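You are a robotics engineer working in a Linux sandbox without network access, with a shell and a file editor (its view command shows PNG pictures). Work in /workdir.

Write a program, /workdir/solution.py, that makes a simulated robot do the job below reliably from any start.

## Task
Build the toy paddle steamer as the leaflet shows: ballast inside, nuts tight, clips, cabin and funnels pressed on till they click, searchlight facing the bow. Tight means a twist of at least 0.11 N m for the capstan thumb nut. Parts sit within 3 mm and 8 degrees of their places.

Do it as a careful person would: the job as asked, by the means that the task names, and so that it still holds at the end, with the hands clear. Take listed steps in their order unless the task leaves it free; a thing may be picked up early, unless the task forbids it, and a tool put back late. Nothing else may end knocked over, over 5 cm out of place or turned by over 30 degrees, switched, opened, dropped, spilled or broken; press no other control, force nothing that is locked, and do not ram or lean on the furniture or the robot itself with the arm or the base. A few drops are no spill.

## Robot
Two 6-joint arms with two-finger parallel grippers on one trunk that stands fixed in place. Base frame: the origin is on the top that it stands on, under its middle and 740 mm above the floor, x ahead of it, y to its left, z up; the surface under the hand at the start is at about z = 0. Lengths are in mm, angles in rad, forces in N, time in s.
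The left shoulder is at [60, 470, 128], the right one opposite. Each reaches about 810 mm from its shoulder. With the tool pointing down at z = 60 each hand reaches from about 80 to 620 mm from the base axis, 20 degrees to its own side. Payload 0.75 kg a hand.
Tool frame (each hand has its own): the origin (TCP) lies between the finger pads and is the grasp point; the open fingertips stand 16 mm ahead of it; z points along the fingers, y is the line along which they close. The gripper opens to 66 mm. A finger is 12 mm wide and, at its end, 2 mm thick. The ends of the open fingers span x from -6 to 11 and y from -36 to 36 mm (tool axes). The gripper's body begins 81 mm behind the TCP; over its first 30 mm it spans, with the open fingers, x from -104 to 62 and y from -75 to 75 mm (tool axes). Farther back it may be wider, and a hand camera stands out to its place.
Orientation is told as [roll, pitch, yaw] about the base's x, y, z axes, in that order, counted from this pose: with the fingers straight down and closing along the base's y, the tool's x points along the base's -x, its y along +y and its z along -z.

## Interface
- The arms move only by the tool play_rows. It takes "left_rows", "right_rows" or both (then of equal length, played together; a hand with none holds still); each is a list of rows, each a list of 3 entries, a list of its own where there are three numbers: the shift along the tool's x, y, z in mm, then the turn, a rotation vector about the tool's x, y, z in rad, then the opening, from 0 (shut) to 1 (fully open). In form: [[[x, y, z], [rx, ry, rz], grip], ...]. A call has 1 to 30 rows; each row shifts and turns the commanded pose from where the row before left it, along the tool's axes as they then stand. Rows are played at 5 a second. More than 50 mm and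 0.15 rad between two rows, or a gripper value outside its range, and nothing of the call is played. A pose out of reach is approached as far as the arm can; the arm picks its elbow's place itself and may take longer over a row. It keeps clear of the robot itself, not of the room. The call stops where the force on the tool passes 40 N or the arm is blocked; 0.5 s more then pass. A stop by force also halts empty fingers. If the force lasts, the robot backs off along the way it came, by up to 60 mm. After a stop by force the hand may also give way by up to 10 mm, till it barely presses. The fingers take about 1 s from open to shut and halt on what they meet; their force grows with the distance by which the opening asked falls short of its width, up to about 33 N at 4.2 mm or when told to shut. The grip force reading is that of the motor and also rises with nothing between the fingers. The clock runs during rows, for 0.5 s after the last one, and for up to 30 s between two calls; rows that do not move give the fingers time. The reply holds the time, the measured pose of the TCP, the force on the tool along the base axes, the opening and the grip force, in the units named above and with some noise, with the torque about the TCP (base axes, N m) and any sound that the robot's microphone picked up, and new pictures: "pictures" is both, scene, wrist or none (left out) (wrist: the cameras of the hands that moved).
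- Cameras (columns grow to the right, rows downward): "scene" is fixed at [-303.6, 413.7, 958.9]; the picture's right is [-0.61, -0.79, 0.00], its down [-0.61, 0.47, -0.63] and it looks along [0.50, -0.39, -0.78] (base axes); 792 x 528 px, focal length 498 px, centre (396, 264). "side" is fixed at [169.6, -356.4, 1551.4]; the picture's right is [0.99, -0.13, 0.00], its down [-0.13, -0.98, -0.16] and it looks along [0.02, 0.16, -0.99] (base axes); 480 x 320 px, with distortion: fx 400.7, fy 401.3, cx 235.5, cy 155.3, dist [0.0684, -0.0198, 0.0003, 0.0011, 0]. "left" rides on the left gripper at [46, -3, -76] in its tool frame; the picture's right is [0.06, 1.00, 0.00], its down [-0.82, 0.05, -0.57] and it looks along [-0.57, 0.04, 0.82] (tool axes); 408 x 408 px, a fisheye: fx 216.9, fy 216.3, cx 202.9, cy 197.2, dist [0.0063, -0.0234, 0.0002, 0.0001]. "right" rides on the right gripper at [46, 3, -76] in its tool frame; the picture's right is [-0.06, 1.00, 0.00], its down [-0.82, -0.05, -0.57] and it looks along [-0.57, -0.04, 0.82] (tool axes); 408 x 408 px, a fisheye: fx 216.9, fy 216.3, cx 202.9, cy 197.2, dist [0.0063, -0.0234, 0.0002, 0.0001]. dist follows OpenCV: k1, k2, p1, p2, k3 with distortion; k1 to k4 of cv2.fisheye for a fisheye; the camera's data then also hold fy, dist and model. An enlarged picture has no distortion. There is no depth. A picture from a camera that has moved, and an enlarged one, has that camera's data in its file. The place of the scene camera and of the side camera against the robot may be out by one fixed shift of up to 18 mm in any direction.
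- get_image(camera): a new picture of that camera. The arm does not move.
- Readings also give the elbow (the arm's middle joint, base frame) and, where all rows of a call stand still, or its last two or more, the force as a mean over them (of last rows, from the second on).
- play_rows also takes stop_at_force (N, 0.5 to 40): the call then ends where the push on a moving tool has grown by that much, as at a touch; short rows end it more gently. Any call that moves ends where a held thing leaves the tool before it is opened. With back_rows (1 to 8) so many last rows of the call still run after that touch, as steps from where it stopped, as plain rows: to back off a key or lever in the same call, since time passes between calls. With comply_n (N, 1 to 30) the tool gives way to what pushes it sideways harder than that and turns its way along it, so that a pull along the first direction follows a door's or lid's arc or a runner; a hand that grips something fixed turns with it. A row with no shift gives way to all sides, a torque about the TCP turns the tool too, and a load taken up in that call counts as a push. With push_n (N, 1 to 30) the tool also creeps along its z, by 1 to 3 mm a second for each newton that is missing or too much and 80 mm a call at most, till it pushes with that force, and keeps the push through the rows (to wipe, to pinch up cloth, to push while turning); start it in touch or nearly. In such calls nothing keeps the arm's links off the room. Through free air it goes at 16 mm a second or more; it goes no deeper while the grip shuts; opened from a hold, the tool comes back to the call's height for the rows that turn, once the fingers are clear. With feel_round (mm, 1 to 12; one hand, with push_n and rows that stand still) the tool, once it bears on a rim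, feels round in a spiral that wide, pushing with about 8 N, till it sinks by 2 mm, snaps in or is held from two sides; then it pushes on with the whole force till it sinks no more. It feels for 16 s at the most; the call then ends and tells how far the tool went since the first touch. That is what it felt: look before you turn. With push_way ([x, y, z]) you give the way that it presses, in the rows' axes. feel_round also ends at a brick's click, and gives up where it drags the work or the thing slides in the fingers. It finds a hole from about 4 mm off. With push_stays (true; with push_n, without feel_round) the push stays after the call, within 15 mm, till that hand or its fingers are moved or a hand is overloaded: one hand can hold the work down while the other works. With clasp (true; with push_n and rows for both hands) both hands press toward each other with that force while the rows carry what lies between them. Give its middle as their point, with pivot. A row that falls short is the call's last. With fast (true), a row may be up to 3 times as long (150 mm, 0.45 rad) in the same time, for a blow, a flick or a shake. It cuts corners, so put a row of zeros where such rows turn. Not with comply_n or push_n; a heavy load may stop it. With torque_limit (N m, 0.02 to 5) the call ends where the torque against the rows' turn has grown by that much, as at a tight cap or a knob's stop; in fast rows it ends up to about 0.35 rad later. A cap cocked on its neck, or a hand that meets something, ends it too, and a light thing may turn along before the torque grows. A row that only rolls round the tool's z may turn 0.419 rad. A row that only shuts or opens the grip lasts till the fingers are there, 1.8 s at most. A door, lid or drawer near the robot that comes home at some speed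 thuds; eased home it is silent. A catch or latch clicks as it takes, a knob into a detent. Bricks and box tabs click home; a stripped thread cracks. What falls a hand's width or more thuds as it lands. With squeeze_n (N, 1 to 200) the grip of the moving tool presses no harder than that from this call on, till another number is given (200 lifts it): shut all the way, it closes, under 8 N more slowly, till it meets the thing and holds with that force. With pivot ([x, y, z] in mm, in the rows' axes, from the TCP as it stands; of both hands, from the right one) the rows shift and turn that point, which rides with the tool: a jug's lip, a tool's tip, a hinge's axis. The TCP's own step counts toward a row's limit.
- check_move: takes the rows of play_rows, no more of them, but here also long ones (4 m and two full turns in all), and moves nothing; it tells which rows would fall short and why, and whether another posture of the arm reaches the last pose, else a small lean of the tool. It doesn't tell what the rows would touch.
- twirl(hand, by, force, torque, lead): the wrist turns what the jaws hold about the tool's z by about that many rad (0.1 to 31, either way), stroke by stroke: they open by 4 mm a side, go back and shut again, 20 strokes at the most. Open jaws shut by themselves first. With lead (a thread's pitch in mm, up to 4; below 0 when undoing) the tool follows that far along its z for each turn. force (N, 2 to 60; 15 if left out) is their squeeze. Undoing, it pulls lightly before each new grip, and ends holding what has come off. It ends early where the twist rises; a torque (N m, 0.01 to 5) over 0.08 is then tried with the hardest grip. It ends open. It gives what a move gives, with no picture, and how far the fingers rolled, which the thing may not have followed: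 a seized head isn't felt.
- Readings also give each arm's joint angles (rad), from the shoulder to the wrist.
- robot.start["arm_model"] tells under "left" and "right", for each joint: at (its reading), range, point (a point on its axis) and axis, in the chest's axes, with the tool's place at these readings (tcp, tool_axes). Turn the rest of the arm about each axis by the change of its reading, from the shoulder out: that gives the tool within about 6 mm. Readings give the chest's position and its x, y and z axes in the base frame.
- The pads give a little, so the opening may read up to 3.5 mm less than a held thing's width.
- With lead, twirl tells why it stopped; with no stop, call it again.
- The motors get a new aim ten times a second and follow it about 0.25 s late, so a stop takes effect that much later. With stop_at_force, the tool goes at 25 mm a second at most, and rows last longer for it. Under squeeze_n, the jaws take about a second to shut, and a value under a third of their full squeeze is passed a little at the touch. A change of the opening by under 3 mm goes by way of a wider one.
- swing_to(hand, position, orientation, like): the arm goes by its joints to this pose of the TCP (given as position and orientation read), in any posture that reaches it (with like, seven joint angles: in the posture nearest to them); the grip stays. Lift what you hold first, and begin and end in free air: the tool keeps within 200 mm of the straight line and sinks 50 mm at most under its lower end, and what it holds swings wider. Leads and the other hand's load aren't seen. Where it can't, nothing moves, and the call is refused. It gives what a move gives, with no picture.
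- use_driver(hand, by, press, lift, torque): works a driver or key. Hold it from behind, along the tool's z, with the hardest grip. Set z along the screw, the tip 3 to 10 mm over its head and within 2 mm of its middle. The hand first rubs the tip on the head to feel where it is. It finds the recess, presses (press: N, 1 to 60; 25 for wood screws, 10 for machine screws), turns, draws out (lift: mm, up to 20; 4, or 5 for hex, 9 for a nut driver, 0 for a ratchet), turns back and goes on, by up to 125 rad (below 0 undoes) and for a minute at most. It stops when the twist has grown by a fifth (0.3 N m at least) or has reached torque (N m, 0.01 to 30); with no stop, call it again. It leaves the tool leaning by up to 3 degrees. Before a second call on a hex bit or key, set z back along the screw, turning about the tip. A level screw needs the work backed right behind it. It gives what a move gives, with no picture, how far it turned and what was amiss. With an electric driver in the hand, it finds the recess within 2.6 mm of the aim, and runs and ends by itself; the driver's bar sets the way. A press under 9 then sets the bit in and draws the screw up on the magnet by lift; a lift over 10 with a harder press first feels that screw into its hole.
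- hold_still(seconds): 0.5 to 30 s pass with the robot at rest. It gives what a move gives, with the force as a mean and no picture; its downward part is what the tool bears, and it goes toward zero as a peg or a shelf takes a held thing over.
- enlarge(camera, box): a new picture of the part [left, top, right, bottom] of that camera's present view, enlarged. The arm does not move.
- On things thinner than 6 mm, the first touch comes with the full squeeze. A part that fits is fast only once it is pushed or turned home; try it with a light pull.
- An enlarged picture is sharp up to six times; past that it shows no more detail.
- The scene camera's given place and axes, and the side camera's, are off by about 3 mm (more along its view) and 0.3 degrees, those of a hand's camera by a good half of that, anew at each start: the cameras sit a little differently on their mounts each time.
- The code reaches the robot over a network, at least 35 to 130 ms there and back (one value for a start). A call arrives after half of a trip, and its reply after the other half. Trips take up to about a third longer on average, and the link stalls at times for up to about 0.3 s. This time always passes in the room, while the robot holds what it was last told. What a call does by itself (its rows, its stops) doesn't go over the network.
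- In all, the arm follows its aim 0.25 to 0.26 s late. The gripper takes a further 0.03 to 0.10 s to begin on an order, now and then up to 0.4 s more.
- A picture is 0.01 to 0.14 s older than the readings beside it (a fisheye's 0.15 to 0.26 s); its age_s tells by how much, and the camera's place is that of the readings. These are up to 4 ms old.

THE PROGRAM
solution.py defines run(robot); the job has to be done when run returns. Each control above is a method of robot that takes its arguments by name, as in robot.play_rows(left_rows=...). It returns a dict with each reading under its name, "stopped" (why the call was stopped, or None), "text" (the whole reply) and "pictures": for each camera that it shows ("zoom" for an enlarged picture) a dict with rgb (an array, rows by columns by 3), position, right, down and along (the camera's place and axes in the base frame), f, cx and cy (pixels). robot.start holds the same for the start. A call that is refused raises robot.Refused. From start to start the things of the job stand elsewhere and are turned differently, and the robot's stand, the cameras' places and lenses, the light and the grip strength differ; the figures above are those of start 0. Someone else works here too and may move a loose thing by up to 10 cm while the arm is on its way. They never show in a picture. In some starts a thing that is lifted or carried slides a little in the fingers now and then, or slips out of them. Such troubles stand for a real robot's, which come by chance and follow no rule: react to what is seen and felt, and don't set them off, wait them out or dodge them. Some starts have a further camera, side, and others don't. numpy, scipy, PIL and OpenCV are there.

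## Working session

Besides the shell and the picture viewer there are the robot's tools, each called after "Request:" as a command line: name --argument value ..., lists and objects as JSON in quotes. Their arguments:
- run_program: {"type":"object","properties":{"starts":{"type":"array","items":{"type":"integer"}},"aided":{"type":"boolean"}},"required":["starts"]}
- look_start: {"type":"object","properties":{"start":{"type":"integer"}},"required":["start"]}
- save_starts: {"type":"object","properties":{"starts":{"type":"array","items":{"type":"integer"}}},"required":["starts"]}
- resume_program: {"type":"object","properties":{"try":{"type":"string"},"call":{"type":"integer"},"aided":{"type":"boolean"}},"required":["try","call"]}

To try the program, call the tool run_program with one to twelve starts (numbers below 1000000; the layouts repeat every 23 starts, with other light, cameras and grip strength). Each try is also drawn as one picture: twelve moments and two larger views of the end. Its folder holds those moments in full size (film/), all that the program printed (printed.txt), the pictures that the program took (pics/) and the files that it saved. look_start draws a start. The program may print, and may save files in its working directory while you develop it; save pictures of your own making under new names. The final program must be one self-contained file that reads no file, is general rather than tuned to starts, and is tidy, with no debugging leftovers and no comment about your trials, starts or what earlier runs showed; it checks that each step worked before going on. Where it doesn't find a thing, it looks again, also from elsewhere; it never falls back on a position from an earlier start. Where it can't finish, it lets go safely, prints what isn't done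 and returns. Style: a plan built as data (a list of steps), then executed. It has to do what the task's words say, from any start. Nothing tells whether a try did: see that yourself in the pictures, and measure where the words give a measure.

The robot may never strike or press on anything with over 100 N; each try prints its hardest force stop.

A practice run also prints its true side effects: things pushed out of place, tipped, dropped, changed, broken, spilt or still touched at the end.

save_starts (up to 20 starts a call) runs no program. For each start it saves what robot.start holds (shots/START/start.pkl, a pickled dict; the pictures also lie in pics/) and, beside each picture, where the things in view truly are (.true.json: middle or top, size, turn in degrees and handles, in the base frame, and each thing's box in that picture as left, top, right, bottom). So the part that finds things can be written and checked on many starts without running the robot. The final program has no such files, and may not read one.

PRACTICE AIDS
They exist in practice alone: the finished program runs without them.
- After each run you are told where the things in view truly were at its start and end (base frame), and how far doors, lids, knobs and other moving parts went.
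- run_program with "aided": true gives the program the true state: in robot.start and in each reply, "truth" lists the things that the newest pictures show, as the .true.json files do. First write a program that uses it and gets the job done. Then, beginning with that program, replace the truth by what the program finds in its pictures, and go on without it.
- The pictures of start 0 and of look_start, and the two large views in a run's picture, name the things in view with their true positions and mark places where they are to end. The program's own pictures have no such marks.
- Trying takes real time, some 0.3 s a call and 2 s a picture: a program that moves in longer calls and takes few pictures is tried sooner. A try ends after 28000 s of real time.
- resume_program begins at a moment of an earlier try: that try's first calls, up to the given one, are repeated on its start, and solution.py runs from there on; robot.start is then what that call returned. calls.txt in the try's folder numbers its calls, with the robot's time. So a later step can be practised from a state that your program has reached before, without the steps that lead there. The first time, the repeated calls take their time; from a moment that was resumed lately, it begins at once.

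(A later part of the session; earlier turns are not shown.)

```bash
cd /workdir; cat src/i_build.py
```

```text
class Builder(Workplace):
    """Takes parts, carries them over and fits them."""

    def __init__(self, robot):
        super().__init__(robot)
        self.fitted = {"hull": self.hull}
        self.worker, self.aimed_at, self.snaps_before, self.unheard = None, None, 0, 0

    def seat_of(self, step):
        return self.fitted[step.on].T @ step.seat

    # -- choosing grips

    @staticmethod
    def pick_rise(name):
        return max(MESHES[name].points[:, 2].max() - KINDS[name].height + 40, 90 if name == "deck" else 55)

    def pairings(self, name, take, give):
        """The cheapest way to combine costs by lean and yaw of taking a part and of giving it: cost, lean, yaw."""
        kind = KINDS[name]
        period = 2 * PI / kind.order if kind.order and name != "crown" else 1e-4
        alike = np.abs(wrap(kind.yaws[:, None] - kind.yaws, period)) < 0.01
        total = take + np.where(alike, give[:, None], np.inf).min(axis=2)
        lean, yaw = np.unravel_index(np.argmin(total), total.shape)
        return total[lean, yaw], LEANS[lean], kind.yaws[yaw]

    def plan(self, step, things):
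        """Which of these parts to take, with which arm and grip, and where to set it down if it has to change hands."""
        bench, name, rise = self.bench, step.name, self.pick_rise(step.name)
        give = {arm: bench.grasp_costs(arm, name, lifted(self.seat_of(step), 2), step.depth + 25, things) for arm in self.arms}
        if step.finish == "screw":
            for costs in give.values():
                costs[1:] = np.inf
        if name == "deck":   # only this way round does the camera see through the bow hole
            for costs in give.values():
                costs[:, 0] += 60
        take = {(thing, arm): bench.grasp_costs(arm, name, thing.T, rise, [thing]) for thing in things for arm in self.arms}
        ways = [(*self.pairings(name, costs, give[arm]), thing, arm, None) for (thing, arm), costs in take.items()]
        best = min(ways, key=lambda way: way[0])
        detour = 8.0 + 6 * (name in ("mast", "funnel", "deck"))
        last = min(self.arms, key=lambda arm: give[arm].min())
        (thing, first), costs = min(take.items(), key=lambda item: item[1].min())
        if best[0] > costs.min() + give[last].min() + detour:
            for poses in bench.relay_spots(thing, (first, last)):
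                for T in poses:
                    there = {arm: bench.grasp_costs(arm, name, T, rise, [thing]) for arm in {first, last}}
                    cost, lean, turn = self.pairings(name, costs, there[first])
                    ways.append((cost + self.pairings(name, there[last], give[last])[0] + detour, lean, turn, thing, first, T))
                best = min(ways, key=lambda way: way[0])
                if best[0] < costs.min() + give[last].min() + detour + 3:
                    break
        cost, lean, yaw, thing, arm, relay = best
        log("plan", name=name, cost=cost, lean=lean / DEG, yaw=yaw / DEG, side=arm.side, at=thing.T[:3, 3], relay=None if relay is None else relay[:3, 3])  # dev
        if cost > 150:
            raise Trouble(f"no grip on the {name} has room")
        return thing, arm, grasp_pose(name, yaw, lean), relay

    def best_seat(self, seat, rise):
        """Of the look-alike poses on a seat, the turn at which the held part is best let down."""
        turns = variants(self.held.name)
        tools = lifted(seat, 2) @ turns @ inv(self.in_hand)
        costs = self.bench.costs(self.holder, tools, roomy_opening(self.held.name), rise)
        self.aimed_at = tools[np.argmin(costs)]
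        if costs.min() > 150:
            raise Trouble(f"the {self.held.name} cannot be brought there as it is held")
        return turns[np.argmin(costs)]

    # -- taking and setting down

    def take(self, step):
        """Pick up a part for this step. Returns where it has to be set down, if it has to."""
        if not self.bench.likeliest(step.name):
            self.find_again(step.name)
        things = self.bench.likeliest(step.name)
        if not things:
            raise Trouble(f"no {step.name} has been found")
        for _ in range(4):
            thing, arm, grasp, relay = self.plan(step, things)
            planned, self.aimed_at, arm.opening = thing.T, thing.T @ grasp, 1.0
            self.travel(arm, arm.chain.solve(lifted(planned @ grasp, self.pick_rise(step.name))))
            self.locate(arm, thing)
            change = gap(planned, thing.T)
            if norm(change[:3]) < 8 and norm(change[3:]) < 5 * DEG:
                break
            things = [thing]
        arm.opening = roomy_opening(step.name) / FULL_OPENING
        arm.settle(lifted(thing.T @ grasp, self.pick_rise(step.name) - 25), within=2.5, speed=120, tries=2)
        arm.settle(lifted(thing.T @ grasp, 6), within=2.0, speed=80, tries=2)
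        close = arm.look(apply(thing.T, thing.mesh.points))
        found = self.refine(close, step.name, thing.T, close.fingers + self.bench.screens([thing]))
        log("close", view=close, name=step.name, T=found.T, score=found.score, moved=gap(thing.T, found.T), tool=arm.tool)  # dev
        if found.score < 0.4:
            arm.rise(self.pick_rise(step.name))
            raise Missing(thing)
        thing.T = found.T
        arm.settle(thing.T @ grasp, within=1.0)
        before = arm.tool  # dev
        arm.grip(0)
        in_hand = inv(arm.tool) @ thing.T
        log("grip", name=step.name, width=arm.width, miss=gap(thing.T @ grasp, before), shift=gap(before, arm.tool))  # dev
        if abs(arm.width - KINDS[step.name].width + 1) > 4.5:
            self.let_go(arm, self.pick_rise(step.name))
            raise Missing(thing)
        in_hand[1, 3] -= apply(in_hand, [0, 0, KINDS[step.name].height])[1]
        self.held, self.holder, self.in_hand = thing, arm, in_hand
        self.bench.things.remove(thing)
        arm.rise(40)
        self.check_hold()
        return relay

    def let_go(self, arm, rise, opening=FULL_OPENING):
        arm.ease()
        arm.grip(opening)
        self.held = self.holder = None
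        arm.rise(rise)

    def set_down(self, spot):
        arm, thing = self.holder, self.held
        spot = spot @ self.best_seat(spot, 40)
        self.travel(arm, arm.chain.solve(lifted(spot, 40) @ inv(self.in_hand)))
        self.see_held(arm.look(apply(arm.tool @ self.in_hand, thing.mesh.points)))
        arm.settle(lifted(spot, 7) @ inv(self.in_hand), within=2.0)
        self.check_hold()
        foot = (arm.tool @ self.in_hand)[:3, 3]
        arm.dip(foot, foot[2] - spot[2, 3] + 5)
        log("down", name=thing.name, z=(arm.tool @ self.in_hand)[2, 3] - spot[2, 3])  # dev
        thing.T = levelled(arm.tool @ self.in_hand, spot[2, 3])
        self.bench.things.append(thing)
        self.let_go(arm, self.pick_rise(thing.name), min(roomy_opening(thing.name) + 6, FULL_OPENING))

    def put_aside(self):
        """Set the held part down on the nearest free place."""
        arm, tools = self.holder, variants(self.held.name) @ inv(self.in_hand)
        self.held.T = arm.tool @ self.in_hand
        spots = [T for poses in self.bench.relay_spots(self.held, [arm]) for T in poses]
        if not spots:
            raise Trouble(f"there is no free place for the {self.held.name}")
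        costs = [self.bench.costs(arm, lifted(T, 2) @ tools, roomy_opening(self.held.name), 40).min() for T in spots]
        self.set_down(spots[np.argmin(costs)])

    # -- fitting

    def approach(self, step):
        """Carry the held part over its seat, wherever the boat now stands. Returns its pose where they will meet."""
        arm, rise = self.holder, step.depth + 25
        for _ in range(4):
            seat = self.seat_of(step)
            turn = self.best_seat(seat, rise)
            hidden = step.name == "deck"
            if hidden and not self.peek_at_boat(arm, lifted(seat @ turn, rise) @ inv(self.in_hand)):
                self.find_boat()
            self.travel(arm, arm.chain.solve(lifted(self.seat_of(step) @ turn, rise) @ inv(self.in_hand)))
            if not hidden and not self.see_boat(arm):
                self.find_boat()
            elif norm(gap(seat, self.seat_of(step))[:3]) < 10:
                return self.seat_of(step) @ turn @ at(z=step.depth), turn
        raise Trouble("the boat cannot be made out from above")

    def hover(self, mouth):
        self.holder.settle(lifted(levelled(mouth), 5) @ inv(self.in_hand), within=1.8)
        self.check_hold()

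    def see_mouth(self, step, mouth, turn, spread):
        """Measure the held part and the one it goes on in one picture. Returns the better pose where they will meet."""
        arm, mesh = self.holder, self.held.mesh
        view = arm.look(np.r_[apply(arm.tool @ self.in_hand, mesh.points), apply(lifted(mouth, -step.depth), mesh.points)], 8)
        self.see_held(view)
        parents = [self.fitted[step.on]] + [self.fitted.get("deck")] * (step.finish == "screw")
        parents += [thing for thing in self.fitted.values() if thing.name == "clip" and step.name == "deck"]
        back = inv(parents[0].place @ step.seat @ turn @ at(z=step.depth))
        tilt = 2.5 if step.on == "mast" else 0.3
        fit = Fit([view], [(parent.mesh, back @ parent.place) for parent in parents], mouth, firmness(spread, 0.5, tilt, 0.7),
                  screens=view.fingers + self.held_body() + self.bench.screens(parents), reach=(2.5 * spread, 1.5, 1, 0.6, 0.4))
        log("mouth", view=view, name=parents[0].name, T=fit.T @ back @ parents[0].place, support=fit.support, seen=fit.seen, moved=gap(mouth, fit.T), held=self.held_body()[0][1], hname=self.held.name)  # dev
        return fit.T if fit.support > 0.4 else mouth

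    def see_stud(self, mouth):
        """Turn the deck's pose over the hull till its bow hole is over the stud seen through it; None if none shows."""
        arm, belief = self.holder, firmness(2, 0.3, 0.1, 0.1)
        sight = apply(mouth, [BOW_HOLE, 0, 0]) - arm.camera()[:3, 3]
        starts = [at(*xy) for xy in np.r_[[[0, 0]], circle(1, 6), circle(2, 12), circle(3, 18)]]

        def rating(fit):
            return (fit.support - 0.45) * fit.seen ** 0.5

        for x, y in (0, 0), (5, 0), (-5, 0), (0, 5), (0, -5):
            self.hover(at(*sight[:2] * 7 / sight[2]) @ mouth @ at(x, y))
            guess = arm.tool @ self.in_hand @ at(BOW_HOLE)
            view = arm.look(guess[None, :3, 3]).crop(guess[:3, 3], 8)
            hole = max((Fit([view], alone(ROUND_HOLE), guess @ start, belief, reach=(1, 0.6, 0.3)) for start in starts[:19]), key=rating)
            stud = max((Fit([view], alone(STUD_TIP), levelled(hole.T, mouth[2, 3]) @ start, belief, screens=[(PEEPHOLE, hole.T)],
                            reach=(0.8, 0.5, 0.3)) for start in starts), key=rating)
            along, across, _ = apply(inv(mouth @ at(BOW_HOLE)), (guess + stud.T - hole.T)[:3, 3])
            log("stud", view=view, name="deck", T=hole.T @ at(-BOW_HOLE), hole=hole.support, off=gap(guess, hole.T)[:2] @ mouth[:2, :2], rating=rating(stud), moved=[along, across])  # dev
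            if hole.support < 0.7:
                return mouth
            if rating(stud) > 2.8:
                return mouth @ at(CLIP_LINE + along, 0, 0, across / (BOW_HOLE - CLIP_LINE)) @ at(-CLIP_LINE)
        return None

    def line_up(self, step, x, y):
        """Bring the held part just over its seat, so far off. Returns where they meet and the look-alike turn chosen."""
        arm = self.holder
        for _ in range(3):
            mouth, turn = self.approach(step)
            self.hover(self.see_mouth(step, mouth, turn, 1.5))
            mouth = levelled(self.see_mouth(step, mouth, turn, 0.8))
            if step.name != "deck":
                self.trim(at(*levelled(arm.tool @ pose(axes=DOWNWARD))[:2, :2] @ [x, y]) @ mouth)
                return mouth, turn
            mouth = self.see_stud(mouth)
            if mouth is not None:
                self.hover(mouth)
                self.trim(mouth @ at(BOW_HOLE + y, 0, 0, x / 85) @ at(-BOW_HOLE))
                return mouth, turn
            self.find_boat()
        raise Trouble("the stud does not show through the deck's hole")

    def trim(self, mouth):
        """Correct the wrist until the part, let down by the shoulder, would meet the mouth squarely."""
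        arm = self.holder
        arm.relax()
        for _ in range(10):
            part = arm.tool @ self.in_hand
            miss = gap(part, mouth)
            miss[:3] += arm.way_down(part[:3, 3])[0] * miss[2]
            if max(norm(miss[:2]), abs(miss[5]) * self.held.mesh.radius) < 0.4 + 0.04 * _:
                break
            arm.nudge(part[:3, 3], 0.6 * miss[[0, 1, 5]])
        log("trim", tries=_, miss=miss * [1, 1, 1, 57.3, 57.3, 57.3], above=part[2, 3] - mouth[2, 3])  # dev

    def sunk(self, mouth):
        """How far the held part has gone in; the deck, at the higher of its holes."""
        self.check_hold()
        points = [[BOW_HOLE, 0, 0], [-107, 0, 0]] if self.held.name == "deck" else [[0, 0, 0]]
        return mouth[2, 3] - apply(self.holder.tool @ self.in_hand, points)[:, 2].max()

    def clicked(self):
        return self.robot.snaps > self.snaps_before

    def enter(self, step, mouth):
        """Start the held part on its peg or in its hole. Returns whether it went in."""
        arm, bite, hover = self.holder, np.clip(step.depth - 1, 7, 10), max(-self.sunk(mouth), 0)
        point, play = mouth[:3, 3], min(2.5 / self.held.mesh.radius, 0.15)
        pivot = apply(mouth, [BOW_HOLE * (step.name == "deck"), 0, 0])
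        for action in (lambda: arm.dip(point + hover * UP, hover + bite, hover + 2), lambda: arm.wiggle(pivot, play),
                       lambda: arm.press(point, 2.0) or arm.wiggle(pivot, play)):
            action()
            if step.name == "deck":
                self.see_held(arm.look())
            miss = gap(mouth, arm.tool @ self.in_hand)  # dev
            log("dip", name=step.name, miss=np.r_[miss[:3] @ levelled(arm.tool @ pose(axes=DOWNWARD))[:3, :3], miss[3:] / DEG], view=arm.look(apply(mouth, self.held.mesh.points), 10))  # dev
            if self.sunk(mouth) > min(step.depth / 2, 4) or self.clicked() or step.name == "ballast":
                return True
        return False

    def push_home(self, step, mouth):
        """Bring the started part down to its seat. Returns whether it got there."""
        arm, left = self.holder, step.depth - self.sunk(mouth)
        if left < 3 and step.finish == "lay":
            return True
        if left > 4 and step.finish != "screw" and not self.clicked():
            arm.line(pose((arm.tool @ self.in_hand)[:3, 3] - left * UP, mouth[:3, :3]) @ inv(self.in_hand), speed=40, free=False)
        for newtons in (8, 14, 20, 26) if step.finish == "click" else (2, 4):
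            point = apply(arm.tool @ self.in_hand, [0, 0, KINDS[step.name].height])
            arm.press(point, 3 if self.clicked() else newtons)
            left = step.depth - self.sunk(mouth)
            log("press", newtons=newtons, left=left, force=arm.force, heard="snap" * self.clicked())  # dev
            if left < -5 and not self.clicked():
                return False
            if self.clicked() or step.finish == "screw" or (step.finish == "lay" and left < 3):
                return True
            if newtons > 8 or step.finish == "lay":
                arm.wiggle(point, min(1.0 / self.held.mesh.radius, 0.08))
        return self.clicked() or (step.finish == "lay" and self.sunk(mouth) > min(step.depth / 2, step.depth - 3))

    def fit(self, step):
        """Fit the held part, trying round about if it lands on a rim, and let go of it."""
        arm, thing = self.holder, self.held
        for x, y in SEARCH:
            mouth, turn = self.line_up(step, x, y)
            self.snaps_before = self.robot.snaps
            if self.enter(step, mouth) and self.push_home(step, mouth):
                break
            arm.ease()
            arm.rise(self.sunk(mouth) + 20)
        else:
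            raise Trouble(f"the {step.name} does not go on")
        place = self.fitted[step.on].place @ step.seat
        thing.place = nearest_variant(step.name, place @ turn, place)
        thing.T = self.hull.T @ thing.place
        self.bench.things.append(thing)
        self.fitted[step.label], self.worker = thing, arm
        if step.finish == "screw":
            self.held = self.holder = None
        else:
            self.let_go(arm, self.pick_rise(step.name) - 15, roomy_opening(step.name))

    # -- pressing home again

    def sprung(self):
        """How many of the parts that have clicked have been heard to come loose again."""
        due = sum(step.finish == "click" and step.label in self.fitted for step in PLAN)
        return due - self.robot.snaps + self.robot.pops - self.unheard

    def press_again(self, thing, newtons):
        """Press on a fitted part with the fingertips; on the cabin, by its roof once that is on."""
        spot, opening = at(z=thing.mesh.points[:, 2].max()), 0
        if thing.name == "cabin":
            spot, opening = (at(-28, 0, 67), 32) if "roof" in self.fitted else (at(-28, 0, 42), 0)
        under = [other for other in self.fitted.values() if norm(other.T[:2, 3] - (thing.T @ spot)[:2, 3]) < 5] + [thing]
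        tools = np.array([spot @ at(yaw=yaw * DEG) @ pose(axes=rot([0, lean, 0]) @ DOWNWARD) @ at(-4, 0, -FINGER_LENGTH)
                          for lean in LEANS[:5] for yaw in SQUARELY])
        costs = np.array([self.bench.costs(arm, thing.T @ tools, opening, 40, under) + np.arange(20) // 4 for arm in self.arms])
        if costs.min() > 150:
            return
        side, best = np.unravel_index(np.argmin(costs), costs.shape)
        arm = self.arms[side]
        for _ in range(2):
            self.travel(arm, arm.chain.solve(lifted(thing.T @ tools[best], 45)))
            arm.grip(FULL_OPENING)
            if self.see_boat(arm):
                break
            self.find_boat()
        arm.grip(opening)
        arm.settle(lifted(thing.T @ tools[best], 4), within=1.0)
        point = (thing.T @ spot)[:3, 3]
        arm.dip(point, 6)
        for share in (0.6, 1.0):
            if self.sprung() > 0:
                arm.press(point, share * newtons)
        log("again", name=thing.name, newtons=newtons, cost=costs.min(), miss=gap(thing.T @ tools[best], arm.tool)[:3], force=arm.force, sprung=self.sprung(), view=arm.look(point[None], 30))  # dev
        arm.ease()
        arm.rise(45)
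        arm.grip(FULL_OPENING)

    def make_fast(self):
        """Press the snap fits home in turn, the cabin first, until as many have clicked as have come loose."""
        snapped = [self.fitted[step.label] for step in PLAN[::-1] if step.finish == "click" and step.label in self.fitted]
        for newtons, thing in itertools.product((9, 14, 20), sorted(snapped, key=lambda thing: thing.name != "cabin")):
            if self.sprung() > 0:
                self.press_again(thing, newtons)
        self.unheard += self.sprung()

    # -- screwing

    def see_nut(self, arm, nut, height):
        """Where the foot of a started nut is, so high above its seat; None if it does not show there."""
        guess = lifted(nut.T, height)
        view = arm.look(apply(guess, nut.mesh.points), 10)
        fit = max((Fit([view], alone(nut.mesh), guess @ at(x, y), firmness(3, 0.4, 0.3, 10), screens=view.fingers, reach=(2, 1.2, 0.8, 0.5))
                   for x, y in np.r_[[[0, 0]], circle(2, 6)]), key=lambda fit: fit.support)
        log("nut", view=view, name="nut", T=fit.T, support=fit.support, moved=gap(guess, fit.T)[:3], tool=arm.tool)  # dev
        return fit.T[:3, 3] if fit.support > 0.6 else None

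    def regrip(self, arm, nut, height, squeeze):
        """Open, turn the wrist back, and grip the nut squarely where it now stands, so high above its seat."""
        arm.ease()
        arm.grip(roomy_opening("nut"))
        self.move_boat(pose(np.r_[arm.tool[:2, 3] - nut.T[:2, 3], 0]) @ self.hull.T)
        arm.roll(-STROKE - arm.aim[5])
        grasp = at(yaw=yaw_of(arm.tool @ pose(axes=DOWNWARD))) @ grasp_pose("nut", 0, 0)
        for _ in range(3):
            self.see_boat(arm)
            foot = self.see_nut(arm, nut, height)
            arm.settle(pose(nut.T[:3, 3] + height * UP if foot is None else foot) @ grasp, within=1.0)
            arm.grip(0, squeeze_n=squeeze)
            if abs(arm.width - KINDS["nut"].width + 1) < 4.5:
                return
            self.let_go(arm, 40, roomy_opening("nut"))
            self.find_boat()
            self.travel(arm, arm.chain.solve(pose(nut.T[:3, 3] + 30 * UP) @ grasp))
        raise Missing(nut)

    def screw_down(self, arm, nut):
        """Run a nut most of the way down in light strokes; then feel for its seat and tighten it, pressing the boat down."""
        idle, twists, squeeze = [], [], SQUEEZE
        for stroke in range(LIGHT_STROKES + 7):
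            height = max(THREAD_LENGTH - stroke * STROKE / PI * PITCH, 0.3)
            self.regrip(arm, nut, height, 6 if stroke < LIGHT_STROKES else squeeze)
            if stroke < LIGHT_STROKES:
                arm.dip(arm.tool[:3, 3], 1.0, rest=1)
                arm.roll(STROKE - arm.aim[5])
                idle.append(arm.twist)
                log("stroke", twist=arm.twist, z=arm.tool[2, 3], width=arm.width)  # dev
                continue
            arm.press(arm.tool[:3, 3], 10)
            while arm.aim[5] < STROKE:
                arm.roll(0.1 if twists and twists[-1] > 0.07 else 0.2, rest=1)
                twists.append(arm.twist - np.median(idle))
                if sum(twist > TIGHT for twist in twists[-5:]) >= 3:
                    nut.tight = True
                    log("tight", friction=np.median(idle), stroke=stroke, twists=twists[-12:], z=arm.tool[2, 3])  # dev
                    return
                if len(twists) > 8 and np.median(twists[-8:]) > 0.08:
                    twists, squeeze = [], squeeze + 5
                    break
            log("loose", friction=np.median(idle), twists=twists[-27:], z=arm.tool[2, 3])  # dev
        raise Trouble("the nut does not get tight")

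    def tighten(self, arm, nut):
        try:
            self.screw_down(arm, nut)
        finally:
            arm.ease()
            arm.grip(roomy_opening("nut"), squeeze_n=200)
            arm.rise(self.pick_rise("nut") - 15)

    # -- checking and carrying on

    def sight_seat(self, arm, thing):
        """Whether a fitted part shows at its place, and the thing that the picture shows there."""
        if not self.see_boat(arm):
            q = arm.q
            self.find_boat()
            self.travel(arm, arm.chain.solve(lifted(arm.chain.forward(q), 20), q))
            self.see_boat(arm)
        view = arm.look(apply(thing.T, thing.mesh.points), 12)
        screens = view.fingers + self.bench.screens([thing])
        fit = Fit([view], alone(thing.mesh), thing.T, firmness(2, 3, 3, 5), screens=screens, reach=(4, 2.5, 1.5, 1, 0.6))
        shift, turn = apply(fit.T, thing.mesh.middle) - thing.middle, gap(thing.T, fit.T)[3:]
        sight = unit(thing.middle - view.T[:3, 3])
        paint, _ = paint_match(view, thing.mesh, fit.T, screens)
        log("seat", view=view, name=thing.name, T=fit.T, support=fit.support, paint=paint, across=norm(np.cross(shift, sight)), along=shift @ sight, turn=turn / DEG)  # dev
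        shown = fit.support > 0.55 and paint > 0.3
        square = thing.name == "nut" or norm(turn) < 8 * DEG
        return (shown and square and norm(np.cross(shift, sight)) < 2.5 and abs(shift @ sight) < 8), fit.T

    def check_seat(self, arm, step):
        """See that the part sits, from a second side too if in doubt. If it does not, it counts as loose again."""
        thing = self.fitted[step.label]
        arm.grip(FULL_OPENING)
        seated, T = self.sight_seat(arm, thing)
        for _ in range(2):
            options, leans = self.bench.viewpoints(arm, thing.middle, 170, (0, 20, -20))
            if not seated and len(options):
                self.travel(arm, options[np.argmin(np.abs(np.abs(options[:, 5] - arm.q[5]) - 2) - leans)])
                seated, T = self.sight_seat(arm, thing)
        if not seated and step.finish == "lay":
            del self.fitted[step.label]
            thing.T, thing.place = T, None
            raise Trouble(f"the {step.label} does not sit")

    def recover(self, step, trouble):
        """After a mishap, get back to empty hands and a known place of the part."""
        log("trouble", what=repr(trouble))  # dev
        self.bench.shunned += [] if self.aimed_at is None else [self.aimed_at]
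        if isinstance(trouble, Missing):
            self.bench.things.remove(trouble.thing)
            self.fitted.pop(step.label, None)
            self.find_again(step.name, trouble.thing.middle)
        elif self.held:
            arm = self.holder
            arm.ease()
            where = apply(arm.tool @ self.in_hand, self.held.mesh.middle)
            arm.rise(30)
            try:
                self.check_hold()
                self.put_aside()
            except Lost:
                self.let_go(arm, 20)
                self.find_again(step.name, where)
        else:
            self.draw_back()

    def draw_back(self):
        for arm in self.arms:
            if arm.tool[2, 3] < 200:
                arm.ease()
                arm.rise(30)

    def attempt(self, step):
        """Carry a step on from where it stands. Returns whether it is done, rather than the part passed on."""
        if step.label not in self.fitted:
            relay = self.take(step)
            if relay is not None:
                self.set_down(relay)
                return False
            self.fit(step)
        thing = self.fitted[step.label]
        if step.finish == "screw" and not thing.tight:
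            self.tighten(self.worker, thing)
        self.check_seat(self.worker, step)
        self.make_fast()
        return True

    def do(self, step):
        """Carry out a step of the plan, going on anew after a mishap."""
        trouble, self.bench.shunned, self.aimed_at = None, [], None
        for _ in range(10):
            try:
                if trouble:
                    self.recover(step, trouble)
                trouble = None
                if self.attempt(step):
                    return
            except Trouble as mishap:
                trouble = mishap
        raise Trouble(f"the {step.label} cannot be brought to its place ({trouble})")

    def stand_clear(self):
        """Put down whatever is still held, and take the hands away."""
        for action in [self.draw_back] + [self.put_aside] * bool(self.held) + [lambda arm=arm: self.park(arm) for arm in self.arms]:
            try:
                action()
            except Trouble as trouble:
                print(f"While standing clear: {trouble}.")
```

```bash
cd /workdir; cat src/h_job.py src/j_plan.py
```

```text
# ---------------------------------------------------------------- the job

class Missing(Trouble):
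    """A thing is not where it was last seen."""

    def __init__(self, thing):
        super().__init__(f"the {thing.name} is not where it was")
        self.thing = thing


def levelled(T, z=None):
    return at(T[0, 3], T[1, 3], T[2, 3] if z is None else z, yaw_of(T))


def nearest_variant(name, T, like):
    """Pose T, turned to the one of its look-alike yaws that is nearest to another pose's."""
    order, turn = KINDS[name].order, yaw_of(inv(T) @ like)
    return T @ at(yaw=turn - wrap(turn, 2 * PI / order) if order else turn)


class Workplace:
    """The robot at its bench: moves the arms about and keeps track of the things."""

    def __init__(self, robot):
        self.robot, self.bench = Listening(robot), Bench()
        self.arms = [Arm(self.robot, side) for side in ("left", "right")]
        self.scene_shift, self.hull = np.zeros(3), Thing("hull", at())
        self.hull.place = at()
        self.held, self.holder, self.in_hand = None, None, None

    # -- moving

    def parking(self, arm):
        return arm.chain.solve(pose(arm.chain.shoulder * [1, 1, 0] + [240, -10 * np.sign(arm.chain.shoulder[1]), 280], DOWNWARD))

    def park(self, arm):
        if np.abs(arm.q - self.parking(arm)).max() > 0.15:
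            self.drive(arm, self.parking(arm))

    def load(self):
        """Balls in the tool's frame that cover the held part."""
        return np.c_[apply(self.in_hand, self.held.mesh.spots[:80]), np.full(80, 2.0)]

    def drive(self, arm, q):
        if arm.chain.room(q) < -0.05:
            raise Trouble("a pose is out of reach")
        stopped = arm.follow(self.bench.route(arm, q, self.load() if self.holder is arm else None), rest=2)
        self.check_hold()
        if stopped:
            raise Trouble(f"the {arm.side} arm was stopped: {stopped}")

    def travel(self, arm, q):
        for other in self.arms:
            if other is not arm:
                self.park(other)
        self.drive(arm, q)

    def check_hold(self):
        if self.held and self.holder.width < KINDS[self.held.name].width - 6.5:
            raise Lost(f"the {self.held.name} slipped out of the fingers")

    # -- seeing

    def scene_view(self):
        """The table as the fixed camera sees it, pieced together from enlargements."""
        for arm in self.arms:
            self.park(arm)
        whole = View(self.robot.picture("scene"))
        pixels = whole.project(TABLE[4:-12:4, 8:-8:4].reshape(-1, 3) + 20 * UP)
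        rgb, (width, height) = cv2.resize(whole.rgb, None, fx=4, fy=4, interpolation=cv2.INTER_CUBIC), whole.size
        for i, j in np.unique(pixels[whole.shows(pixels)] // (whole.size // 4), axis=0).astype(int):
            box = np.array([i, j, i + 1, j + 1]) * np.tile(whole.size // 4, 2)
            zoom = self.robot.picture("scene", box.tolist())
            rgb[j * height:(j + 1) * height, i * width:(i + 1) * width] = zoom["rgb"]
        view = View({**zoom, "rgb": rgb, "cx": zoom["cx"] + i * width, "cy": zoom["cy"] + j * height})
        view.T[:3, 3] += self.scene_shift
        view.fingers = [(POLE, at())] + [link for arm in self.arms for link in arm.links()]
        view.balance()
        return view

    def spot_hull(self, scene):
        """The bare hull's pose as the fixed camera sees it."""
        for hull in hunt(scene, "hull", [], scene.fingers, (np.array([300, 0]), 260)):
            return Fit([scene.crop(hull.middle, 210).shrunk(1.5)], alone(hull.mesh), hull.T, firmness(20, 12, 0.3, 3),
                       screens=scene.fingers, reach=(8, 5, 3, 2, 1.5)).T
        raise Trouble("the hull is not in sight")

    def survey(self):
        """Find the hull and calibrate the arms on it, anew if it was moved meanwhile; then find the parts."""
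        scene = self.scene_view()
        seen = self.spot_hull(scene)
        self.bench.things = [self.hull] + hunt(scene, "leaflet", [], scene.fingers, (np.array([600, 0]), 220))[:1]
        for _ in range(3):
            self.hull.T, before = levelled(seen, 0), seen
            calibrated = self.calibrate()
            scene = self.scene_view()
            seen = self.spot_hull(scene)
            log("hull", moved=gap(before, seen), calibrated=calibrated)  # dev
            if calibrated and norm(gap(before, seen)[:2]) < 4 and abs(gap(before, seen)[5]) < DEG:
                break
        else:
            raise Trouble("the hands' cameras do not make out the hull")
        self.scene_shift = self.hull.T[:3, 3] - seen[:3, 3]
        scene.T[:3, 3] += self.scene_shift
        self.bench.things = [self.hull]
        for name, middle in (("leaflet", (600, 0)), ("hull tray", (330, 330)), ("fittings tray", (330, -370))):
            self.bench.things += hunt(scene, name, self.bench.things, scene.fingers, region=(np.array(middle), 200))[:1]
        for thing in self.bench.things:
            thing.T, thing.score = levelled(thing.T, 0), 1.0
        for tray in self.bench.named("fittings tray"):
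            self.bench.walls = tray.T[:2, 3] + ALCOVE
        self.bench.search(scene, scene.fingers)
        self.bench.mark_bare(scene, scene.fingers)
        log("scene", view=scene.shrunk(2), things=self.bench.things)  # dev
        self.sweep(self.bench.unexplained(12, 4))
        self.bench.mark_clutter()

    def calibrate(self):
        """Look at the hull from varied postures of each arm. Returns whether enough of the pictures were of use."""
        calibration = Calibration(self.arms, self.hull)
        for arm in self.arms:
            arm.offsets = np.zeros(6)
        for arm in self.arms:
            towards = unit((arm.chain.shoulder - self.hull.T[:3, 3]) * [1, 1, 0])
            options, leans = (np.concatenate(v) for v in zip(*[
                self.bench.viewpoints(arm, self.hull.T[:3, 3] + 40 * UP + shift * towards, 230) for shift in (10, 60)]))
            chosen = [options[np.argmin(norm(options - arm.q) + 5 * leans)]]
            while len(chosen) < 8:
                apart = norm((options[:, None] - np.array(chosen)) * [1, 1, 1, 1, 1, 0.45]).min(axis=1)
                chosen.append(options[np.argmax(apart)])
            woods = []
            for q in chosen[:1] + sorted(chosen[1:5], key=lambda q: q[5]) + chosen[5:]:
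                self.travel(arm, q)
                view = arm.look()
                if calibration.add(arm, view):
                    woods.append(view.balance())
                log("calibrate", view=view, side=arm.side, T=self.hull.T, offsets=arm.offsets / DEG, good=len(woods))  # dev
                if len(woods) == 5:
                    break
            if len(woods) < 3:
                return False
            arm.wood = np.median(woods, axis=0)
        return True

    def inspect(self, point, radius=115, names=None):
        """Look down on a place with a hand's camera and search it for parts."""
        options = []
        for arm in self.arms:
            for distance in (290, 240):
                for q, lean in zip(*self.bench.viewpoints(arm, point, distance)):
                    options.append((3 * lean + 0.15 * norm(q - arm.q) + (distance < 290) + 0.001 * norm(point - arm.chain.shoulder),
                                    arm.side, tuple(q), arm))
        if not options:
            return
        *_, q, arm = min(options)
        self.travel(arm, np.array(q))
        view = arm.look(point[None], radius)
        self.bench.search(view, view.fingers, (point, 1.4 * radius), names)
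        self.bench.mark_bare(view, view.fingers)
        log("inspect", view=view, side=arm.side, point=point, things=self.bench.things)  # dev

    def sweep(self, cells, until_found=None):
        """Inspect those of these cells that were not seen bare and the parts in doubt, or all until a part is found."""
        reach = np.min([norm(TABLE[..., :2] - arm.chain.shoulder[:2]) for arm in self.arms], axis=0)
        cells = cells & (reach < 700) & (self.bench.to_walls(TABLE) > 40) & (self.bench.to_posts(TABLE) > 10)
        for leaflet in self.bench.named("leaflet"):
            local = apply(inv(leaflet.T), TABLE)
            cells &= (local[..., 0] < -5) | (np.abs(local[..., 1]) > 220)
        done = np.zeros_like(cells)
        for _ in range(40):
            todo = cells if until_found else cells & ~self.bench.bare
            todo = cv2.morphologyEx(todo.astype(np.uint8), cv2.MORPH_OPEN, np.ones((4, 4))) > 0
            for thing in self.bench.loose():
                todo |= (norm(TABLE[..., :2] - thing.middle[:2]) < 40) & (thing.score < SURE) & (thing.name in self.bench.wanted())
            todo = (todo & ~done).astype(np.float32)
            if not todo.any() or (until_found and until_found not in self.bench.wanted()):
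                break
            worth = cv2.GaussianBlur(todo, (0, 0), 12) ** 0.3 - np.min(
                [norm(TABLE - arm.tool[:3, 3]) + 400 * (np.abs(arm.q - self.parking(arm)).max() < 0.15) for arm in self.arms], axis=0) / 2000
            point = TABLE.reshape(-1, 3)[np.argmax(np.where(cv2.GaussianBlur(todo, (0, 0), 8) > 0.002, worth, -9))]
            point = TABLE[(todo > 0) & (norm(TABLE - point) < max(110, norm(TABLE[todo > 0] - point).min() + 20))].mean(axis=0)
            self.inspect(point)
            done |= norm(TABLE - point) < 112

    def refine(self, view, name, T, screens):
        """A loose part's pose from a close picture: it stands level on its floor unless the picture shows otherwise."""
        mesh, reach = MESHES[name], (4, 2.5, 1.5, 0.8, 0.5)
        floor = floor_level(T[:3, 3], self.bench.things)
        perched = KINDS[name].perch and T[2, 3] > floor + KINDS[name].perch / 2
        fit = Fit([view], alone(mesh), T, firmness(10, 0.8, 0.4, 10), levelled(T, floor + perched * KINDS[name].perch), screens, reach)
        if fit.support < 0.9:
            free = Fit([view], alone(mesh), T, firmness(10, 3, 8, 10), screens=screens, reach=reach)
            if free.support > fit.support + 0.08 and -4 < apply(free.T, mesh.points)[:, 2].min() - floor < 10:
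                fit = free
        paint, _ = paint_match(view, mesh, fit.T, screens)
        return Thing(name, fit.T, min(fit.support, fit.all_round, 1.0) * (0.4 + 0.6 * paint))

    def locate(self, arm, thing, margin=25):
        """Measure a loose part's pose with a hand's camera."""
        view = arm.look(apply(thing.T, thing.mesh.points), margin)
        others = [other for other in self.bench.things if other is not thing and other.score >= SURE]
        screens = view.fingers + self.bench.screens([thing])
        guesses = [thing] + hunt(view, thing.name, others, view.fingers, (thing.middle, margin + 10))[:2]
        best = max((self.refine(view, thing.name, guess.T, screens) for guess in guesses), key=lambda found: found.score)
        log("locate", view=view, name=thing.name, T=best.T, score=best.score, moved=gap(thing.T, nearest_variant(thing.name, best.T, thing.T)))  # dev
        if best.score < 0.5:
            raise Missing(thing)
        thing.T, thing.score = nearest_variant(thing.name, best.T, thing.T), max(best.score, thing.score, SURE)

    def find_again(self, name, near=None):
        """Search for a kind of part: near a point, then with the fixed camera, then all over the table."""
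        if near is not None:
            self.inspect(near * [1, 1, 0], 135, [name])
        if name in self.bench.wanted():
            scene = self.scene_view()
            self.bench.search(scene, scene.fingers, names=[name])
        if name in self.bench.wanted() and not self.bench.likeliest(name):
            self.sweep(np.ones_like(self.bench.bare), name)

    def held_body(self):
        return [(self.held.mesh, self.holder.tool @ self.in_hand)] if self.held else []

    def see_held(self, view):
        """Measure how the part sits in the fingers; it may have slid or tipped between the pads."""
        arm, mesh = self.holder, self.held.mesh
        T = arm.tool @ self.in_hand
        pads = arm.tool @ at(3, 0, FINGER_LENGTH - KINDS[self.held.name].deep)

        def fitted(start, spreads, reach=(1.5, 1, 0.6, 0.4)):
            return Fit([view], alone(mesh), start, firmness_in(pads, start[:3, 3], spreads), screens=view.fingers, reach=reach)

        def rating(fit):
            slid = inv(pads) @ fit.T @ inv(T) @ pads
            paint, _ = paint_match(view, mesh, fit.T, view.fingers)
            return (fit.support * min(fit.seen / max(still.seen, 1), 1) * (1 + paint) / 2
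                    - 0.008 * norm(slid[:3, 3]) - 0.003 * norm(rotvec(slid)) / DEG)

        fit = still = fitted(T, (0.7, 0.4, 0.5, 0.7, 1.0, 1.5))
        if still.support < 0.95:
            starts = [pads @ pose((x, 0, z), rot([0, pitch * DEG, 0])) @ inv(pads) @ T
                      for x in (-4, 0, 4) for z in (-5, 0, 5) for pitch in (-9, 0, 9)]
            rough = max((fitted(start, (3, 0.5, 3, 1.5, 6, 3), (3, 2, 1, 0.6)) for start in starts), key=rating)
            slid = fitted(rough.T, (1.5, 0.4, 1.5, 1, 3, 1.5))
            fit = slid if rating(slid) > rating(still) + 0.03 else still
        log("held", view=view, name=self.held.name, T=fit.T, support=[still.support, fit.support], seen=fit.seen, tool=arm.tool, moved=gap(self.in_hand, inv(arm.tool) @ fit.T))  # dev
        if fit.support > 0.4:
            self.in_hand = inv(arm.tool) @ fit.T

    def move_boat(self, T):
        for thing in self.bench.things:
            if thing.place is not None:
                thing.T = T @ thing.place

    def match_boat(self, view, T, reach=(5, 3, 2, 1.2, 0.8)):
        """Fit the boat, as far as it is built, to a picture: how well it is borne out, and its pose."""
        aboard = [thing for thing in self.bench.things if thing.place is not None]
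        base = [(thing.mesh, thing.place) for thing in aboard if thing.name in ("hull", "deck", "cabin")]
        screens = [(thing.mesh, T @ thing.place) for thing in aboard if thing.name not in ("hull", "deck", "cabin")]
        screens += view.fingers + self.held_body() + self.bench.screens(aboard)
        fit = Fit([view], base, T, firmness(8, 2, 0.35, 2), levelled(T, 0), screens, reach, 600)
        return fit.support * min(fit.seen / 60, 1.0), fit.T

    def see_boat(self, arm, strays=((6, 3 * DEG), (14, 7 * DEG))):
        """Follow the boat, which slides easily, with a hand's camera. Returns whether it was made out."""
        view = arm.look()
        best, T = self.match_boat(view, self.hull.T)
        for shift, turn in strays:
            if best < 0.7:
                tried = [self.match_boat(view, self.hull.T @ at(x, y, 0, yaw)) for x, y in circle(shift, 6) for yaw in (-turn, 0, turn)]
                best, T = max([(best, T)] + [(support - 0.08, T) for support, T in tried], key=lambda item: item[0])
        log("boat", view=view, T=T, support=best, moved=gap(self.hull.T, T), things=[t for t in self.bench.things if t.place is not None])  # dev
        if best > 0.5:
            self.move_boat(T)
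        return best > 0.5

    def boat_in(self, scene):
        """How well the fixed camera's picture bears out the boat near where it was, and its pose."""
        boat = joined([(thing.mesh, thing.place) for thing in self.bench.things if thing.place is not None])
        bare = ~boat.hides(apply(inv(self.hull.T), scene.T[:3, 3]), boat.spots)
        boat.spots, boat.spot_normals, boat.spot_paint = boat.spots[bare], boat.spot_normals[bare], boat.spot_paint[bare]
        guesses = [T for rank in slide(scene, boat, [self.hull.T @ at(yaw=yaw * DEG) for yaw in range(-90, 91, 4)], 150, 3, 3)
                   for _, T in rank]
        return max((self.match_boat(scene.crop(apply(T, boat.middle), 210).shrunk(1.5), T, (8, 5, 3, 2, 1.5))
                    for T in [self.hull.T] + guesses), key=lambda item: item[0])

    def find_boat(self):
        """Search for the boat with the fixed camera."""
        scene = self.scene_view()
        best, T = self.boat_in(scene)
        log("findboat", view=scene.crop(self.hull.middle, 300), support=best, moved=gap(self.hull.T, T), things=[Thing(t.name, T @ t.place) for t in self.bench.things if t.place is not None])  # dev
        if best < 0.45:
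            raise Trouble("the boat is not in sight")
        self.move_boat(levelled(T, 0))

    def peek_at_boat(self, arm, over):
        """Measure the boat's pose from both sides of a tool pose from which the held part hides it."""
        sightings = []
        for side in (1, -1):
            for aside, rise in ((100, 5), (100, 30), (80, 45)):
                T = lifted(over, rise) @ at(y=side * aside)
                q = arm.chain.solve(T)
                if arm.chain.room(q) > 0.05 and self.bench.margins(T, np.r_[hand_balls(FULL_OPENING), self.load()]).min() > 15:
                    self.travel(arm, q)
                    if self.see_boat(arm, strays=()):
                        sightings.append(self.hull.T)
                    break
        if sightings:
            self.move_boat(nudged(sightings[0], gap(sightings[0], sightings[-1]) / 2))
        return bool(sightings)


# ---------------------------------------------------------------- the leaflet

SEARCH = [(0, 0), (0.9, 0), (-0.9, 0), (0, 0.8), (0, -0.8), (1.7, 0), (-1.7, 0)]   # mm along the tool's x and y
PITCH, THREAD_LENGTH = 1.0, 6.7   # mm that a nut sinks in a turn, and in all
STROKE, LIGHT_STROKES = 2.7, 6    # the wrist turns a nut from minus to plus this many rad, so many times
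SQUEEZE, TIGHT = 22, 0.16         # N on a nut, and the twist to be felt in N m, well over the 0.11 asked for

# Each part goes on an earlier one: its seat in that one's frame, how deep they engage, and how it is made fast.
Step = collections.namedtuple("Step", "label name on seat depth finish")
PLAN = [
    Step("paddle wheel", "paddle wheel", "hull", at(-135.5, 0, 7), 11, "lay"),
    Step("ballast", "ballast", "hull", at(15, 0, 8), 4, "lay"),
    Step("port clip", "clip", "hull", at(-135.5, 47, 31.3), 11.3, "click"),
    Step("starboard clip", "clip", "hull", at(-135.5, -47, 31.3), 11.3, "click"),
    Step("deck", "deck", "hull", at(39, 0, 40), 17.4, "lay"),
    Step("port life ring", "life ring", "deck", at(-109, 35, 4), 11.8, "lay"),
    Step("starboard life ring", "life ring", "deck", at(-109, -35, 4), 11.8, "lay"),
    Step("stern nut", "nut", "hull", at(-68.2, 0, 44), 13.6, "screw"),
    Step("bow nut", "nut", "hull", at(98.3, 0, 44), 13.6, "screw"),
    Step("cabin", "cabin", "deck", at(-28.8, 0, 4), 11, "click"),
    Step("port funnel", "funnel", "cabin", at(36, 17, 34), 12, "click"),
    Step("starboard funnel", "funnel", "cabin", at(36, -17, 34), 12, "click"),
    Step("wheelhouse", "wheelhouse", "cabin", at(-28, 0, 34), 8, "lay"),
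    Step("port crown", "crown", "port funnel", at(z=66), 9, "lay"),
    Step("starboard crown", "crown", "starboard funnel", at(z=66), 9, "lay"),
    Step("roof", "roof", "wheelhouse", at(z=22), 6, "lay"),
    Step("mast", "mast", "deck", at(107, 0, 4), 17, "lay"),
    Step("searchlight", "searchlight", "roof", at(z=11), 10, "lay"),
    Step("basket", "basket", "mast", at(z=50), 54, "lay"),
    Step("pennant", "pennant", "mast", at(z=82), 22, "lay"),
]


def run(robot):
    job, undone = Builder(robot), list(PLAN)
    try:
        job.survey()
        while undone:
            job.do(undone[0])
            undone.pop(0)
    except Trouble as trouble:
        print(f"Stopped: {trouble}. Not done: {', '.join(step.label for step in undone)}.")
    job.stand_clear()
    if job.unheard > 0:
        print("A part that came loose has not been heard to click home again.")
```

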